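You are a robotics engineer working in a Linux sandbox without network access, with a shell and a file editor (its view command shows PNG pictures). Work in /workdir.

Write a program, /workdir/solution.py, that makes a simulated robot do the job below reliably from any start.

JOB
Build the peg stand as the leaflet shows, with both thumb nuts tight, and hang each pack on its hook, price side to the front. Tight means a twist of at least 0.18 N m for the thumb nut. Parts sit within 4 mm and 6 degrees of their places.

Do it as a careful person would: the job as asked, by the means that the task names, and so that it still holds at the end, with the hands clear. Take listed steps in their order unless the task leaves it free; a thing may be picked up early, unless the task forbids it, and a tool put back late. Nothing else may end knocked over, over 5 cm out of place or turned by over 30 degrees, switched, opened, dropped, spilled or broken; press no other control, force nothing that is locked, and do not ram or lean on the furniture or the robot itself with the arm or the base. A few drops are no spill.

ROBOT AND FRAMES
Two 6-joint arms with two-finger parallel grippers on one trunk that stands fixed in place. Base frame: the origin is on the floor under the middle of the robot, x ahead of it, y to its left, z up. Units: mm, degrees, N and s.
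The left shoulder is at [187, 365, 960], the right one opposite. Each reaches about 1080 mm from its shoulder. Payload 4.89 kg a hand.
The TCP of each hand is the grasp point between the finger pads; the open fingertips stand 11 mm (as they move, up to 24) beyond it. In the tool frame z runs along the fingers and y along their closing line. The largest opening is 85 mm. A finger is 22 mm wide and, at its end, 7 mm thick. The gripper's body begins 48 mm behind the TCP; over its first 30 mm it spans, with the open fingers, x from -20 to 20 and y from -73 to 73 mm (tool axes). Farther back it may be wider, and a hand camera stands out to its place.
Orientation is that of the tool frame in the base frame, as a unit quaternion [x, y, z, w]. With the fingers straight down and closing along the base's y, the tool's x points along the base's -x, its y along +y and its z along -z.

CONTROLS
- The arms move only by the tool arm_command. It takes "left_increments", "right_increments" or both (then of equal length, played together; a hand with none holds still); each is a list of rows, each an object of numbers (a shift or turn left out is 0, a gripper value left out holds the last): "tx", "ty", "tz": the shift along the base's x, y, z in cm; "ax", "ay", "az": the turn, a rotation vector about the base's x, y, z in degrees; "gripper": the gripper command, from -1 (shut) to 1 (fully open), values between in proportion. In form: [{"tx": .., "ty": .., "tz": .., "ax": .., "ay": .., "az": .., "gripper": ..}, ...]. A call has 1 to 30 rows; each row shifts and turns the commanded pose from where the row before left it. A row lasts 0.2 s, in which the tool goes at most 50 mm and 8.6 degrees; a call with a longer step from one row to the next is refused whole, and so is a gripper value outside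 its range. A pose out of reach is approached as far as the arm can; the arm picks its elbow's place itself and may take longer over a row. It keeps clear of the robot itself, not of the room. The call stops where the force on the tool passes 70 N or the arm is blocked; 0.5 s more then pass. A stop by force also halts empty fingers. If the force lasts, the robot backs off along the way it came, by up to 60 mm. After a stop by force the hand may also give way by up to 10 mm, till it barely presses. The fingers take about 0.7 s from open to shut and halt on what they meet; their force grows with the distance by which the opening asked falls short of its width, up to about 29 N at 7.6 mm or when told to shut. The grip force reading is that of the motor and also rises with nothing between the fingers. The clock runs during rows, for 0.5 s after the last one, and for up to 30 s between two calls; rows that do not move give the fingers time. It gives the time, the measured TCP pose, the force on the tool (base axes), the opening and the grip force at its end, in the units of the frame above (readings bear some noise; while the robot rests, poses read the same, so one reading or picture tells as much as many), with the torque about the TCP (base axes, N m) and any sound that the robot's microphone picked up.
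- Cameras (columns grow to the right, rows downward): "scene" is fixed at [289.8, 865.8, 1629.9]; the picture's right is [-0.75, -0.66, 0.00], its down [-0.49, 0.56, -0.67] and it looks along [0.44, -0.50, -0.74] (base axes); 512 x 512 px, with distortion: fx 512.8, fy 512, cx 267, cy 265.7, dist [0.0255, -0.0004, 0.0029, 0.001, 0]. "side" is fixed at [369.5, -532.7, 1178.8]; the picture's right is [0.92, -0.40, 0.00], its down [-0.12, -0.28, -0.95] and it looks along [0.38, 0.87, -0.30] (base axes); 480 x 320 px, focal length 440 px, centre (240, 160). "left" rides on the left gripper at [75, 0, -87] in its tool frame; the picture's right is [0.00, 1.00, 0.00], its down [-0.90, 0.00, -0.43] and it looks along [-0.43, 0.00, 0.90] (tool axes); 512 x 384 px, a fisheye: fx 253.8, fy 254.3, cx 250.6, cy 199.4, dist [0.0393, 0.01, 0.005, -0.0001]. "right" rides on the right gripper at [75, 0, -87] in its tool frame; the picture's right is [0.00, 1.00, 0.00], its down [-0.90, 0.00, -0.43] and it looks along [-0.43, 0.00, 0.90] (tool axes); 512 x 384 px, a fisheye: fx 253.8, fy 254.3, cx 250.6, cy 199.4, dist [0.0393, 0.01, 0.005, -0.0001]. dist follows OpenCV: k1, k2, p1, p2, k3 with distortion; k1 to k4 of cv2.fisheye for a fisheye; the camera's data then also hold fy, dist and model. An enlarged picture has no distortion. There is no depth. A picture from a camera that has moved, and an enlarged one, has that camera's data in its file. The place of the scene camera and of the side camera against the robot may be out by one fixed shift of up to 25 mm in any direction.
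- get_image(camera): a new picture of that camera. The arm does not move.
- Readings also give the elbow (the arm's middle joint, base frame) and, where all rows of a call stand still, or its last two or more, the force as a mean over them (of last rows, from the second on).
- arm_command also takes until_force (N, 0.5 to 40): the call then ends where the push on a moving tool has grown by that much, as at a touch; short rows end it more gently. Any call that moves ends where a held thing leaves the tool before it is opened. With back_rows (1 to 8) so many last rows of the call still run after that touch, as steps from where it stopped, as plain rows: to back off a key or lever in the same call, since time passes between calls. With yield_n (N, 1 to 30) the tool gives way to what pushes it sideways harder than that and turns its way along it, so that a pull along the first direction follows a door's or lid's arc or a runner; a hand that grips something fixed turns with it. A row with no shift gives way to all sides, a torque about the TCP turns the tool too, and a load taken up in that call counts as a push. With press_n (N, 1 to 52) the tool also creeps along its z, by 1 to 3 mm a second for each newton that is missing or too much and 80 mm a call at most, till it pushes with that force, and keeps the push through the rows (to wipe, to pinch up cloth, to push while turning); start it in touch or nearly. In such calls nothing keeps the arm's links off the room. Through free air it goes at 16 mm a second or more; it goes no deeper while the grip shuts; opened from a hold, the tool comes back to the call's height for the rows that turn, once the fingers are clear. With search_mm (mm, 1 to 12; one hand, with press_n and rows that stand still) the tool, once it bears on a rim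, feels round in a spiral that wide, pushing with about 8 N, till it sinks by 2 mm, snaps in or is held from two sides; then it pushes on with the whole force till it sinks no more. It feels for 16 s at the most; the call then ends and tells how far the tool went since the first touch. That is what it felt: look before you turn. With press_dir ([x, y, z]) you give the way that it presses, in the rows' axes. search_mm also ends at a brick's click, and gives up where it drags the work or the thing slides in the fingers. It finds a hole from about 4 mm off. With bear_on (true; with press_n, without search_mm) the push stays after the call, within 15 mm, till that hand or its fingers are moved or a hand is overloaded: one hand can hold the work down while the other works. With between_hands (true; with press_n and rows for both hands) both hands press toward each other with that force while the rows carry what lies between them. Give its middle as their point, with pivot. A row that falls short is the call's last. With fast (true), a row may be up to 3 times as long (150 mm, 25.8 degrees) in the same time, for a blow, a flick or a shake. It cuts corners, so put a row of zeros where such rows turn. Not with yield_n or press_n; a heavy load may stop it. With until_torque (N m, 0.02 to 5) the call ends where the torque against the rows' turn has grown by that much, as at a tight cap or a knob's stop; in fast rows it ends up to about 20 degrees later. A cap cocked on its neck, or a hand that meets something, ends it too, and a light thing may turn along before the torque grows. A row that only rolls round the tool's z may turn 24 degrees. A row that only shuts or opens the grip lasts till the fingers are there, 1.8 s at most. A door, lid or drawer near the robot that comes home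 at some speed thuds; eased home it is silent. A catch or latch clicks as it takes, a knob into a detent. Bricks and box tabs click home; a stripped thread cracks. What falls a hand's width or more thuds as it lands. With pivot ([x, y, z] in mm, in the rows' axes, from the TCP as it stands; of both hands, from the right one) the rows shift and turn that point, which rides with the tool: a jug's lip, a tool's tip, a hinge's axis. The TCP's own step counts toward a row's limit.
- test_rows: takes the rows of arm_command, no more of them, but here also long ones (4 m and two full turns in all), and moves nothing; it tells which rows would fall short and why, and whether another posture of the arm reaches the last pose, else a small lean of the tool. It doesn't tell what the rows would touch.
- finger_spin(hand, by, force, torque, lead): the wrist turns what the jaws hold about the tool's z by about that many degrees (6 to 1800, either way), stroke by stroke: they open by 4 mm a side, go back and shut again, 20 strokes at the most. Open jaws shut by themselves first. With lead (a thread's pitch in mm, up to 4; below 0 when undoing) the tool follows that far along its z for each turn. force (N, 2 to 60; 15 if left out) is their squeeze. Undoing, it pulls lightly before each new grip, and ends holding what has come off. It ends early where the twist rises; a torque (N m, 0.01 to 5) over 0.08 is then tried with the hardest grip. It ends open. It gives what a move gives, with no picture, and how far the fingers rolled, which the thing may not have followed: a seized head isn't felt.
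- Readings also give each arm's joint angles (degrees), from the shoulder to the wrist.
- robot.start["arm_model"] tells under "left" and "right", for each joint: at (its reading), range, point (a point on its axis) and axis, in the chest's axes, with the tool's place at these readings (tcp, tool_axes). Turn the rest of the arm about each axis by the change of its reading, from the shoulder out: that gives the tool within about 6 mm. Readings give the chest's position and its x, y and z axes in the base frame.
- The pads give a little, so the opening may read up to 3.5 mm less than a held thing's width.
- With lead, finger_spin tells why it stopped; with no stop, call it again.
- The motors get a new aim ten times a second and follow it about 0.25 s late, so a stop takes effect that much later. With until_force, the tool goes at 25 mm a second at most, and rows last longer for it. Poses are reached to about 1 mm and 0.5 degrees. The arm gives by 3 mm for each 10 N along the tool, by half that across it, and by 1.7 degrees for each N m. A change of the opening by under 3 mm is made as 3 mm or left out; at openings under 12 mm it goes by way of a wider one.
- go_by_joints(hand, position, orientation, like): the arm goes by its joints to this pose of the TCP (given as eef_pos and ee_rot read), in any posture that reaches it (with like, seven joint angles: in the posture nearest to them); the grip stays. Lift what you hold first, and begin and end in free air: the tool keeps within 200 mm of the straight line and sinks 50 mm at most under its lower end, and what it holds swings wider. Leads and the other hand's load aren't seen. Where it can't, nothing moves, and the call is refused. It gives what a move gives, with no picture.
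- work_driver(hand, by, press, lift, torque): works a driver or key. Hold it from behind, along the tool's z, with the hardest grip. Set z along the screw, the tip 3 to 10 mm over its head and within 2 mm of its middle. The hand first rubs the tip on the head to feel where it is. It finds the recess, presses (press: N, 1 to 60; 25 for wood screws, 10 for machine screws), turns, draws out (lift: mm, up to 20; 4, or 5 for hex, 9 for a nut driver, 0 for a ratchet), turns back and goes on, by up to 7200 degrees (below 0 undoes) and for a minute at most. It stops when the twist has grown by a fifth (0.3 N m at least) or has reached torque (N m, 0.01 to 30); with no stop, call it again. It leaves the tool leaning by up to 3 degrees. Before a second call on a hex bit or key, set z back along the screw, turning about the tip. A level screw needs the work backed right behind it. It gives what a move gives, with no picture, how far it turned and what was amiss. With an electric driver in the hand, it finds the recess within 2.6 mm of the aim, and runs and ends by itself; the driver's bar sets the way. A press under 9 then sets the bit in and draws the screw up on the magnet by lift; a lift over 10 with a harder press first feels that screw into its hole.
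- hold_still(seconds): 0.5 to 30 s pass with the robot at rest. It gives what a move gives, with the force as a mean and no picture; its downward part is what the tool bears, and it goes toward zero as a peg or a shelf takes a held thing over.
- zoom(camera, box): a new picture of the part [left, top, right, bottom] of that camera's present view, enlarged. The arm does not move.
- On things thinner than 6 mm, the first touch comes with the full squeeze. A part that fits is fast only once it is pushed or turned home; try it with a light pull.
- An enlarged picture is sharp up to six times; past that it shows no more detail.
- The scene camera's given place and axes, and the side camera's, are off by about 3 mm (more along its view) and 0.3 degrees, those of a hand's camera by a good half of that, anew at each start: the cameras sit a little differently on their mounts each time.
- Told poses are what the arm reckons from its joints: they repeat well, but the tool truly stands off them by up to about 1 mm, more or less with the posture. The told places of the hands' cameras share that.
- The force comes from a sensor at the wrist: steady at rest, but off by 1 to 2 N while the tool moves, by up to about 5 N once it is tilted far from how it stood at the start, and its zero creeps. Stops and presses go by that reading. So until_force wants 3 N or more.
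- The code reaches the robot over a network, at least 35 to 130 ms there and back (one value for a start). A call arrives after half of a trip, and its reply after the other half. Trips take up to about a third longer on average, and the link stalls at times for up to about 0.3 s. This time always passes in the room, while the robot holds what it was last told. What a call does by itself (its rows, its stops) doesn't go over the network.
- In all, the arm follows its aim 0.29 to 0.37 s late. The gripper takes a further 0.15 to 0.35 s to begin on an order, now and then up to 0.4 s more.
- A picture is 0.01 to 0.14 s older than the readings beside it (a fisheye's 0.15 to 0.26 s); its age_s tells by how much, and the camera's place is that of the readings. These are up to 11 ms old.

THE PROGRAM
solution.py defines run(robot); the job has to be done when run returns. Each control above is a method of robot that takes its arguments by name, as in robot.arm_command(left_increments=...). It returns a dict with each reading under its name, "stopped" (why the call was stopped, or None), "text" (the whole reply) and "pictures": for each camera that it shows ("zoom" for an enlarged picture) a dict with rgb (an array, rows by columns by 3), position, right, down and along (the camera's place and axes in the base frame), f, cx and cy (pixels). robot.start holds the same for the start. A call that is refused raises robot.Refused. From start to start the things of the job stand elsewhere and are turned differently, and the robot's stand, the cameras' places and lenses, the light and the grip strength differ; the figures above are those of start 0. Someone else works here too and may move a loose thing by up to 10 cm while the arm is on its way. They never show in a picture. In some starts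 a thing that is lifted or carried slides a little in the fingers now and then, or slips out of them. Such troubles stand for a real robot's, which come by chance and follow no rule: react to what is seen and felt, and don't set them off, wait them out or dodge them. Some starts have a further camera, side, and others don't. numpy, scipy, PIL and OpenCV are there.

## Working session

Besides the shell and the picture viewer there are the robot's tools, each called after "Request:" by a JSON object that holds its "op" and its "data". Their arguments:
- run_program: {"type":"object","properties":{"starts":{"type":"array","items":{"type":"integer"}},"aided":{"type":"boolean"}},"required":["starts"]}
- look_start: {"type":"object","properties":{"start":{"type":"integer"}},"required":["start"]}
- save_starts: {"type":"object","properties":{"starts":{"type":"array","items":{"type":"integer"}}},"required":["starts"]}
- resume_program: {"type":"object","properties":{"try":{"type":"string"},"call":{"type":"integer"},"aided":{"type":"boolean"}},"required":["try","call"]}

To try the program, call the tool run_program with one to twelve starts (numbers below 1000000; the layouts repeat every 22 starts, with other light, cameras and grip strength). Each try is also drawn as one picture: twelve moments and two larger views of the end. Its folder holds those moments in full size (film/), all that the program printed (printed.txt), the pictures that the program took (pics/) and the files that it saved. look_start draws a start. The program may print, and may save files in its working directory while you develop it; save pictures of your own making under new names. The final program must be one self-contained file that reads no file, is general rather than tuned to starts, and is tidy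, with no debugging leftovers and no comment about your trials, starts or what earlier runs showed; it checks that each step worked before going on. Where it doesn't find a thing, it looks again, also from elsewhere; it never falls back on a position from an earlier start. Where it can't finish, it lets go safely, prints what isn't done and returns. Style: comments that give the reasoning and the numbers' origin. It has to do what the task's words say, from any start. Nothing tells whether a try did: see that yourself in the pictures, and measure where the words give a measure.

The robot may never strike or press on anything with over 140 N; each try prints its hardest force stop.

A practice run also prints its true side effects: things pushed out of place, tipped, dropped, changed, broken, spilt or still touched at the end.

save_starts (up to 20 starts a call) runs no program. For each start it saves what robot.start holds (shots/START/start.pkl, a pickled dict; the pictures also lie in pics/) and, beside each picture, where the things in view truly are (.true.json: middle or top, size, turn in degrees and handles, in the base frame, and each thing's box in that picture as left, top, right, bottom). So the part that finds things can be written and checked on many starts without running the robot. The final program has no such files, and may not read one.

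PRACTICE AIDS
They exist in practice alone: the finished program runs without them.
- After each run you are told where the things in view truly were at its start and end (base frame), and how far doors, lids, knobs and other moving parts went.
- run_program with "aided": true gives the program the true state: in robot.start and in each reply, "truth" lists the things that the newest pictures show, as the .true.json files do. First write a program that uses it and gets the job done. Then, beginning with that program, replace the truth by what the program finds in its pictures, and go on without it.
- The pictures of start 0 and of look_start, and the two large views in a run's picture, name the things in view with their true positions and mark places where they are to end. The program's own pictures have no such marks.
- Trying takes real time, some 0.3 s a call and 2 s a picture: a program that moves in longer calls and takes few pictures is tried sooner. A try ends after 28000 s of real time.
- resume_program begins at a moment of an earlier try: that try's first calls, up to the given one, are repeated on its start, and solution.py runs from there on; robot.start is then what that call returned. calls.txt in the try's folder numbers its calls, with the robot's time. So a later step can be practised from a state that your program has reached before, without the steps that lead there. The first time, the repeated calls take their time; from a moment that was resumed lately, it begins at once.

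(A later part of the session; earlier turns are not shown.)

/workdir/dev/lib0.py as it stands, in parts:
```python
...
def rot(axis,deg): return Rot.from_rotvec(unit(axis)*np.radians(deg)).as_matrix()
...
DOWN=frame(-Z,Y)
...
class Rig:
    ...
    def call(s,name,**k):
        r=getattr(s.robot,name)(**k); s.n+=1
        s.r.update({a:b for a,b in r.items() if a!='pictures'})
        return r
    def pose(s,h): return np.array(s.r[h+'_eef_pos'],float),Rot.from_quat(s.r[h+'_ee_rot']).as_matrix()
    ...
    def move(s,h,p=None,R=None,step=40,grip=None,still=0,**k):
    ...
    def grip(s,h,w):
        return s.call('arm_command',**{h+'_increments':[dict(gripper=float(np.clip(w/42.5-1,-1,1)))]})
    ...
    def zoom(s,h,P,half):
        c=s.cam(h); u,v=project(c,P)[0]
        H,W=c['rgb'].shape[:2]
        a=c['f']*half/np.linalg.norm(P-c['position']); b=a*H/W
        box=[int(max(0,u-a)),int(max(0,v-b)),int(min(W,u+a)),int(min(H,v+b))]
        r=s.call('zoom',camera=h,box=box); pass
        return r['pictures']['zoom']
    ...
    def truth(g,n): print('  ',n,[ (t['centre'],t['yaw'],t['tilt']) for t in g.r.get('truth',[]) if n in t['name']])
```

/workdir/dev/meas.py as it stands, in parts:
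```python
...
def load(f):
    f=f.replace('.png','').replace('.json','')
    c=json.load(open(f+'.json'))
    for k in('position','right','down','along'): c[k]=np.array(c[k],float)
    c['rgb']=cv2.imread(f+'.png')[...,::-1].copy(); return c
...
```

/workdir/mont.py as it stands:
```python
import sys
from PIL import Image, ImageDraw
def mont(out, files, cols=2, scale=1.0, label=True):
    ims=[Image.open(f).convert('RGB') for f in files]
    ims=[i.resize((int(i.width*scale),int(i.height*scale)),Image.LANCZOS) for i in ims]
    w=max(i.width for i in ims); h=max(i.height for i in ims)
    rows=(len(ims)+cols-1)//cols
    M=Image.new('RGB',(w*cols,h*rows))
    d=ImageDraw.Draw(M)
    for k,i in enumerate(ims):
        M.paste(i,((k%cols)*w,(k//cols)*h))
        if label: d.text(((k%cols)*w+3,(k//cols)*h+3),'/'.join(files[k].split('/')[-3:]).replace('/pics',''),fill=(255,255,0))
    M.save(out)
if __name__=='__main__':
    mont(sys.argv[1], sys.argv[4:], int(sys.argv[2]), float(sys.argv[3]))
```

Request:
{"op": "resume_program", "data": {"try": "007_start4", "call": 84, "aided": true}}

```text
start 4: the program ran to its end; ended at 378 s after 52 calls; force stops 0; side effects: none; picture: runs/008_start4/film.png
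truly, at the start (base frame, mm): stand post middle [710.0, 700.0, 854.0], turned -90.0 degrees; stand post middle [710.0, 610.0, 854.0], turned -90.0 degrees; notched rail middle [685.0, 370.0, 761.0], turned -90.0 degrees; display hook middle [861.0, 745.0, 781.0], turned -90.0 degrees; tea infuser pack middle [855.0, 68.0, 805.0], turned -90.0 degrees; display hook middle [861.0, 670.0, 781.0], turned -90.0 degrees; bottle stopper pack middle [855.0, -19.0, 805.0], turned -90.0 degrees; display hook middle [861.0, 595.0, 781.0], turned -90.0 degrees; oil pourer pack middle [855.0, 155.0, 805.0], turned -90.0 degrees; thumb nut middle [715.0, 130.0, 758.0], turned -90.0 degrees; thumb nut middle [715.0, 45.0, 758.0], turned -90.0 degrees; tea towel middle [773.0, -147.0, 780.0], its own corners [[745.0, -114.0, 745.0], [868.0, -192.0, 745.0], [837.0, -108.0, 745.0], [672.0, -121.0, 745.0]], 17% lying open; blue towel tub middle [790.0, -165.0, 767.0], turned -90.0 degrees
truly, at the end (base frame, mm): stand post middle [860.0, 500.0, 860.0], turned -91.0 degrees; stand post middle [860.0, 240.0, 860.0], turned -91.0 degrees; notched rail middle [860.0, 371.0, 942.0], turned -90.0 degrees; display hook middle [861.0, 745.0, 781.0], turned -90.0 degrees; tea infuser pack middle [855.0, 68.0, 805.0], turned -90.0 degrees; display hook middle [861.0, 670.0, 781.0], turned -90.0 degrees; bottle stopper pack middle [855.0, -19.0, 805.0], turned -90.0 degrees; display hook middle [861.0, 595.0, 781.0], turned -90.0 degrees; oil pourer pack middle [855.0, 155.0, 805.0], turned -90.0 degrees; thumb nut middle [860.0, 240.0, 964.0], turned -113.0 degrees; thumb nut middle [860.0, 500.0, 964.0], turned 80.0 degrees; stand foot middle [822.0, 370.0, 769.0], turned -90.0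 degrees; peg stand leaflet middle [1095.0, 445.0, 873.0], turned -88.0 degrees; brown work board middle [795.0, 370.0, 764.0], turned -90.0 degrees; tea towel middle [773.0, -147.0, 780.0], its own corners [[745.0, -114.0, 745.0], [868.0, -192.0, 745.0], [837.0, -108.0, 745.0], [672.0, -121.0, 745.0]], 17% lying open; blue towel tub middle [790.0, -165.0, 767.0], turned -90.0 degrees
12 over: p[857.4 500.3 996.6] F[-0.3, 0.7, 0.3] T[-0.07, -0.02, 0.0] w30.0 t=295.7 
[-15.3, 44.8, 0.0, 48.6, 93.3, 90.2, 154.5]
13 on: p[857.6 500.2 988.1] F[0.0, 0.2, 0.3] T[-0.03, -0.03, 0.02] w30.0 t=297.5 ["stopped in row 6 (left hand): the force on the tool changed by as much as was asked; the commanded pose now lies on the row's line, as far along as the tool got"]
   nut [([860.0, 240.0, 964.0], -113.0, 0), ([858.0, 501.0, 971.0], 80.0, 1)]
14 roll: p[858.3 500.4 986.6] F[0.6, -0.4, -0.9] T[0.01, -0.26, 0.01] w30.0 t=300.9 
154.6 -164.7
18 roll: p[858.1 500.1 985.4] F[-0.3, -0.6, 0.1] T[-0.04, -0.03, 0.06] w29.2 t=313.1 
164.7 -165.3
22 roll: p[857.7 500.3 984.4] F[0.0, -1.2, 2.3] T[-0.02, -0.12, 0.02] w29.6 t=323.9 
165.3 -165.2
26 roll: p[857.6 499.9 982.3] F[0.1, -1.1, -0.3] T[-0.06, -0.06, 0.03] w30.0 t=333.9 
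165.4 -165.1
30 roll: p[857.6 499.7 981.3] F[0.2, -1.1, 2.1] T[-0.06, -0.07, 0.01] w29.6 t=343.6 
165.2 -165.3
34 roll: p[857.5 500.1 979.6] F[0.0, -1.1, -0.3] T[-0.05, -0.06, 0.01] w29.2 t=353.8 
165.0 -164.8
38 roll: p[858.6 500.  979.6] F[0.6, 1.8, -0.6] T[-0.12, 0.0, -0.05] w30.0 t=363.0 ['stopped in row 8 (left hand): the torque grew by the amount asked; the commanded pose is now the measured one']
164.9 5.1
[-0.01, 0.02, 0.03] 2.3 [0.84, 0.79, -0.63]
[-0.11, 0.01, 0.03] -0.7 [0.52, 0.33, -0.36]
[-0.05, -0.03, 0.02] -3.6 [1.36, 0.97, -0.53]
[-0.07, 0.04, 0.04] -6.4 [0.82, 0.68, -0.39]
[-0.06, -0.1, 0.03] -9.4 [1.08, 0.62, -0.36]
[-0.1, 0.03, 0.04] -12.7 [0.91, 0.55, -0.72]
[-0.08, -0.03, 0.05] -15.6 [1.74, 0.37, -0.36]
[-0.05, 0.01, 0.04] -18.3 [1.01, 0.18, -0.26]
[-0.04, 0.01, 0.05] -21.4 [1.4, -1.71, -0.36]
[0.05, 0.0, 0.07] -24.5 [1.82, -2.16, -0.55]
49 open: p[858.5 500.5 979.4] F[0.0, 0.5, -0.5] T[-0.03, 0.02, 0.02] w44.8 t=376.8 
   nut [([860.0, 240.0, 964.0], -113.0, 0), ([860.0, 500.0, 964.0], 80.0, 0)]
   rail [([860.0, 371.0, 942.0], -90.0, 0)]
   post [([860.0, 500.0, 860.0], -91.0, 0), ([860.0, 240.0, 860.0], -91.0, 0)]
```

```bash
cd /workdir; head -8 runs/008*/printed.txt | cut -c1-200; tail -3 runs/008*/calls.txt
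```

```text
12 over: p[857.4 500.3 996.6] F[-0.3, 0.7, 0.3] T[-0.07, -0.02, 0.0] w30.0 t=295.7 
[-15.3, 44.8, 0.0, 48.6, 93.3, 90.2, 154.5]
13 on: p[857.6 500.2 988.1] F[0.0, 0.2, 0.3] T[-0.03, -0.03, 0.02] w30.0 t=297.5 ["stopped in row 6 (left hand): the force on the tool changed by as much as was asked; the commanded pose now lies on t
   nut [([860.0, 240.0, 964.0], -113.0, 0), ([858.0, 501.0, 971.0], 80.0, 1)]
14 roll: p[858.3 500.4 986.6] F[0.6, -0.4, -0.9] T[0.01, -0.26, 0.01] w30.0 t=300.9 
154.6 -164.7
18 roll: p[858.1 500.1 985.4] F[-0.3, -0.6, 0.1] T[-0.04, -0.03, 0.06] w29.2 t=313.1 
164.7 -165.3
134 377.8 s arm_command
135 377.9 s get_image
136 377.9 s zoom
```

```bash
cd /workdir; cat > dev/exp.py <<'E'
def run(robot):
    g=Rig(robot); h='left'
    st=lambda t:g.st(h,t)
    out=[]
    for i in range(24):
        r=g.call('arm_command',left_increments=[dict(az=-5),{},{}]); out.append((g.r['left_joint angles'][6],g.r['left_torque'][2]))
        if abs(g.r['left_torque'][2])>0.32: break
    print(out)
    g.grip(h,45); st('open')
    p,R=g.pose(h)
    g.move(h,p+[0,0,60]); g.truth('nut')
    R=rot(Z,90)@DOWN
    A=np.array
    for hy,ny in((595,295),(670,370),(745,445)):
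        g.move(h,[890.7,hy,1040],R,grip=-0.6)
        g.move(h,[890.7,hy,850],R); g.zoom(h,A([870,hy,785]),55)
        g.move(h,[890.7,hy,816.5],R,step=15); g.grip(h,0); st('shut'); g.zoom(h,A([885,hy,785]),25)
        g.move(h,[890.7,hy,1040],step=25); g.zoom(h,A([870,hy,1008]),55); g.truth('hook')
        g.move(h,[855.7,ny,1040]); g.move(h,[855.7,ny,816.5+162+22],step=15); g.zoom(h,A([855,ny,960]),30)
        g.move(h,[855.7,ny,970],step=3,until_force=3); st('on')
        g.grip(h,14); g.move(h,[855.7,ny,1040]); g.zoom(h,A([835,ny,945]),55); g.truth('hook')
    for py,ny in((155,295),(-19,370),(68,445)):
        g.move(h,[855,py-18,1060],R,grip=-0.6)
        g.move(h,[855,py-18,865],R,step=25); g.grip(h,0); st('shut')
        g.move(h,[855,py-18,900],step=10); g.move(h,[770,py-18,950]); g.zoom(h,A([770,py,920]),55)
        z=lambda hz:hz+12+4
        g.move(h,[775,ny-18,z(938)]); g.zoom('scene',A([790,ny,930]),90)
        g.move(h,[788,ny-18,z(938)],step=5);g.move(h,[800,ny-18,z(932.5)],step=5);g.move(h,[826,ny-18,z(932)],step=5); st('in')
        g.move(h,[826,ny-18,z(929)],step=5);g.grip(h,12); st('open'); g.move(h,[826,ny-18,1060],step=20); g.truth('pack')
    g.move(h,[600,500,1100],DOWN); g.zoom('scene',A([840,370,880]),200);g.zoom('side',A([840,370,880]),200)
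E
cat dev/lib0.py dev/exp.py > solution.py
```

```text
(no output)
```

Request:
{"op": "resume_program", "data": {"try": "008_start4", "call": 132, "aided": true}}

```text
start 4: the program ran to its end; ended at 507 s after 100 calls; force stops 0; side effects: none; picture: runs/009_start4/film.png
truly, at the start (base frame, mm): stand post middle [710.0, 700.0, 854.0], turned -90.0 degrees; stand post middle [710.0, 610.0, 854.0], turned -90.0 degrees; notched rail middle [685.0, 370.0, 761.0], turned -90.0 degrees; display hook middle [861.0, 745.0, 781.0], turned -90.0 degrees; tea infuser pack middle [855.0, 68.0, 805.0], turned -90.0 degrees; display hook middle [861.0, 670.0, 781.0], turned -90.0 degrees; bottle stopper pack middle [855.0, -19.0, 805.0], turned -90.0 degrees; display hook middle [861.0, 595.0, 781.0], turned -90.0 degrees; oil pourer pack middle [855.0, 155.0, 805.0], turned -90.0 degrees; thumb nut middle [715.0, 130.0, 758.0], turned -90.0 degrees; thumb nut middle [715.0, 45.0, 758.0], turned -90.0 degrees; tea towel middle [773.0, -147.0, 780.0], its own corners [[745.0, -114.0, 745.0], [868.0, -192.0, 745.0], [837.0, -108.0, 745.0], [672.0, -121.0, 745.0]], 17% lying open; blue towel tub middle [790.0, -165.0, 767.0], turned -90.0 degrees
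truly, at the end (base frame, mm): stand post middle [859.0, 500.0, 860.0], turned -91.0 degrees; stand post middle [860.0, 240.0, 860.0], turned -91.0 degrees; notched rail middle [859.0, 371.0, 942.0], turned -90.0 degrees; display hook middle [861.0, 745.0, 781.0], turned -90.0 degrees; tea infuser pack middle [827.0, 504.0, 783.0], turned 31.0 degrees; display hook middle [826.0, 371.0, 943.0], turned -90.0 degrees; bottle stopper pack middle [855.0, -19.0, 805.0], turned -90.0 degrees; display hook middle [826.0, 295.0, 943.0], turned -90.0 degrees; oil pourer pack middle [852.0, 155.0, 805.0], turned -90.0 degrees; thumb nut middle [860.0, 240.0, 964.0], turned -113.0 degrees; thumb nut middle [859.0, 500.0, 964.0], turned 56.0 degrees; tea towel middle [773.0, -147.0, 780.0], its own corners [[745.0, -114.0, 745.0], [868.0, -192.0, 745.0], [837.0, -108.0, 745.0], [672.0, -121.0, 745.0]], 17% lying open; blue towel tub middle [790.0, -165.0, 767.0], turned -90.0 degrees; brown work board middle [795.0, 370.0, 764.0], turned -90.0 degrees; stand foot middle [822.0, 370.0, 769.0], turned -90.0 degrees
t=401.5 ["stopped in row 10 (left hand): the force on the tool changed by as much as was asked; the commanded pose now lies on the row's line, as far along as the tool got"]
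   hook [([861.0, 745.0, 781.0], -90.0, 1), ([861.0, 670.0, 781.0], -90.0, 1), ([826.0, 295.0, 943.0], -90.0, 2)]
28 shut: p[889.5 662.2 816.2] F[3.8, 1.1, -0.4] T[-0.06, -0.08, -0.03] w2.2 t=411.0 
   hook [([861.0, 745.0, 781.0], -90.0, 1), ([859.0, 671.0, 1004.0], -90.0, 1), ([826.0, 295.0, 943.0], -90.0, 2)]
35 on: p[855.  364.9 982.4] F[-0.1, 0.2, 0.9] T[-0.06, 0.0, 0.0] w2.2 t=419.7 ["stopped in row 9 (left hand): the force on the tool changed by as much as was asked; the commanded pose now lies on the row's line, as far along as the tool got"]
   hook [([861.0, 745.0, 781.0], -90.0, 1), ([826.0, 373.0, 945.0], -90.0, 9), ([826.0, 295.0, 943.0], -90.0, 2)]
43 shut: p[883.8 698.5 815.3] F[0.5, 0.7, -0.6] T[-0.08, 0.1, 0.02] w0.0 t=429.4 
   hook [([861.0, 745.0, 781.0], -90.0, 1), ([826.0, 373.0, 945.0], -90.0, 9), ([826.0, 295.0, 943.0], -90.0, 2)]
50 on: p[850.9 415.2 972.8] F[-0.4, 0.9, 0.4] T[-0.04, -0.03, 0.01] w0.0 t=438.0 ["stopped in row 8 (left hand): the force on the tool changed by as much as was asked; the commanded pose now lies on the row's line, as far along as the tool got"]
   hook [([861.0, 745.0, 781.0], -90.0, 1), ([826.0, 371.0, 943.0], -90.0, 2), ([826.0, 295.0, 943.0], -90.0, 2)]
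56 shut: p[851.2 114.5 862.2] F[-0.3, 0.5, -0.1] T[-0.05, -0.02, -0.02] w0.0 t=446.3 
65 in: p[824.6 266.5 947.1] F[-0.2, 0.2, -1.0] T[-0.02, -0.01, 0.0] w0.0 t=455.1 
67 open: p[825.2 267.9 943.9] F[-0.9, 1.5, -0.5] T[-0.12, -0.06, 0.03] w11.8 t=457.2 
   pack [([855.0, 68.0, 805.0], -90.0, 0), ([855.0, -19.0, 805.0], -90.0, 0), ([852.0, 155.0, 805.0], -90.0, 3)]
71 shut: p[843.6  60.6 872. ] F[-0.9, 1.5, 15.0] T[-0.01, 0.08, 0.0] w22.6 t=468.9 
79 in: p[820.3 395.6 946.9] F[-0.9, 0.5, -0.6] T[-0.07, -0.11, -0.01] w0.0 t=479.2 
81 open: p[821.4 390.4 943.6] F[-0.1, 0.5, -0.3] T[-0.04, 0.0, 0.01] w11.8 t=481.6 
   pack [([849.0, 67.0, 805.0], -90.0, 7), ([855.0, -19.0, 805.0], -90.0, 0), ([852.0, 155.0, 805.0], -90.0, 3)]
85 shut: p[851.   85.1 864.1] F[1.9, 0.7, -0.3] T[-0.11, -0.37, -0.01] w1.9 t=489.5 
93 in: p[824.2 442.7 947.1] F[-0.5, 0.4, -1.4] T[-0.02, -0.04, 0.01] w1.9 t=499.3 
95 open: p[824.9 440.8 944.9] F[-0.4, 0.7, -0.3] T[-0.08, -0.03, 0.0] w11.8 t=501.4 
   pack [([827.0, 504.0, 783.0], 31.0, 90), ([855.0, -19.0, 805.0], -90.0, 0), ([852.0, 155.0, 805.0], -90.0, 3)]
```

```bash
cd /workdir; head -12 runs/009*/printed.txt | cut -c1-400; P=runs/009_start4/pics; F=($P/*zoom.png); echo ${#F[@]}; python3 mont.py v/a.png 4 0.75 ${F[@]: -23:5} ${F[@]: -8:2} ${F[@]: -2:1}
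```

```text
[(-29.4, 0.12), (-34.1, 0.12), (-39.4, 0.21), (-44.3, 0.25), (-49.2, 0.34)]
6 open: p[858.3 499.8 979.3] F[0.1, 0.5, 0.0] T[-0.04, 0.01, 0.0] w44.8 t=383.0 
   nut [([860.0, 240.0, 964.0], -113.0, 0), ([860.0, 500.0, 964.0], 56.0, 0)]
13 shut: p[890.2 595.1 815.7] F[-0.5, 0.3, -0.4] T[-0.03, -0.06, 0.0] w2.2 t=392.8 
   hook [([861.0, 745.0, 781.0], -90.0, 1), ([861.0, 670.0, 781.0], -90.0, 1), ([862.0, 595.0, 1006.0], -90.0, 0)]
20 on: p[855.4 295.2 977.8] F[-0.1, 1.6, -0.2] T[-0.1, 0.01, -0.01] w2.2 t=401.5 ["stopped in row 10 (left hand): the force on the tool changed by as much as was asked; the commanded pose now lies on the row's line, as far along as the tool got"]
   hook [([861.0, 745.0, 781.0], -90.0, 1), ([861.0, 670.0, 781.0], -90.0, 1), ([826.0, 295.0, 943.0], -90.0, 2)]
28 shut: p[889.5 662.2 816.2] F[3.8, 1.1, -0.4] T[-0.06, -0.08, -0.03] w2.2 t=411.0 
   hook [([861.0, 745.0, 781.0], -90.0, 1), ([859.0, 671.0, 1004.0], -90.0, 1), ([826.0, 295.0, 943.0], -90.0, 2)]
35 on: p[855.  364.9 982.4] F[-0.1, 0.2, 0.9] T[-0.06, 0.0, 0.0] w2.2 t=419.7 ["stopped in row 9 (left hand): the force on the tool changed by as much as was asked; the commanded pose now lies on the row's line, as far along as the tool got"]
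   hook [([861.0, 745.0, 781.0], -90.0, 1), ([826.0, 373.0, 945.0], -90.0, 9), ([826.0, 295.0, 943.0], -90.0, 2)]
43 shut: p[883.8 698.5 815.3] F[0.5, 0.7, -0.6] T[-0.08, 0.1, 0.02] w0.0 t=429.4 
23
```

View /workdir/v/a.png

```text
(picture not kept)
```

```bash
cd /workdir
cat > dev/kin_test.py <<'E'
import pickle,sys; sys.path.insert(0,'dev')
from lib0 import *
st=pickle.load(open('shots/4/start.pkl','rb'))
class Chain:
    def __init__(s,m,chest):
        k=[0,1,3,4,5,6]; s.at=np.array(m['at'])[k]; s.lim=np.array(m['range'])[k]
        s.pt=np.array(m['point'])[k]+chest; s.ax=np.array(m['axis'])[k]; s.p=np.array(m['tcp'])+chest; s.R=np.array(m['tool_axes']).T
    def fk(s,q):
        R=np.eye(3);t=np.zeros(3);P=[];A=[]
        for pt,ax,a in zip(s.pt,s.ax,q-s.at):
            P.append(R@pt+t);A.append(R@ax); r=cv2.Rodrigues(ax*np.radians(a))[0]; t=R@(pt-r@pt)+t; R=R@r
        return R@s.p+t,R@s.R,np.array(P),np.array(A)
    def ik(s,p,R,q):
        q=q.copy()
        for i in range(60):
            p0,R0,P,A=s.fk(q); e=np.r_[p-p0,300*Rot.from_matrix(R@R0.T).as_rotvec()]
            if np.linalg.norm(e)<0.5: return q
            J=np.vstack([np.cross(A,p0-P).T,300*A.T]); d=np.degrees(np.linalg.solve(J.T@J+100*np.eye(6),J.T@e)); q+=d*min(1,20/np.abs(d).max())
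c=Chain(st['arm_model']['left'],np.array(st['chest position']))
R=rot(Z,90)@DOWN
for p,RR in [([890.7,595,1040],R),([890.7,670,1040],R),([890.7,745,1040],R),([890.7,745,816],R),([890.7,745,860],R),([890.7,745,900],R),([855,137,1060],R),([855,-37,1060],R),([855,-37,865],R),([935,71,790],DOWN),([935,71,790],rot(Y,-12)@DOWN),([830,-19,800],rot(Y,-78)@rot(Z,180)@DOWN),([800,295,880],rot(Y,-78)@rot(Z,180)@DOWN),([830,-19,800],rot(Y,-78)@DOWN)]:
    q=c.ik(np.array(p),DOWN,c.at) ; q=c.at if q is None else q
    q=c.ik(np.array(p),RR,q); print(p,None if q is None else q.round())
E
python3 dev/kin_test.py; python3 - <<'E'
from PIL import Image
a=Image.open('/workdir/shots/0/pics/000_side.png').crop((120,0,340,200)).resize((660,600),Image.LANCZOS)
b=Image.open('/workdir/shots/6/pics/000_scene.png').crop((30,0,230,200)).resize((600,600),Image.LANCZOS)
M=Image.new('RGB',(1260,600)); M.paste(a.point(lambda v:255*(v/255)**0.5),(0,0)); M.paste(b.point(lambda v:255*(v/255)**0.6),(660,0)); M.save('/workdir/v/a.png')
E
```

```text
[890.7, 595, 1040] [-21.  57.  19.  76.  90.  69.]
[890.7, 670, 1040] None
[890.7, 745, 1040] None
[890.7, 745, 816] [-30.  68.  31.  99.  90.  60.]
[890.7, 745, 860] [-30.  67.  27.  94.  90.  60.]
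[890.7, 745, 900] [-30.  67.  21.  88.  90.  60.]
[855, 137, 1060] [ 10.  57.  16.  73.  90. 100.]
[855, -37, 1060] None
[855, -37, 865] None
[935, 71, 790] None
[935, 71, 790] [ 14.  72.  30. 114.  93.  14.]
[830, -19, 800] [ 28.  76.  66. 218. 118. 186.]
[800, 295, 880] [ -1.  55. 105. 239.  89. 180.]
[830, -19, 800] [ 28.  76.  66. 218. 118.   6.]
```

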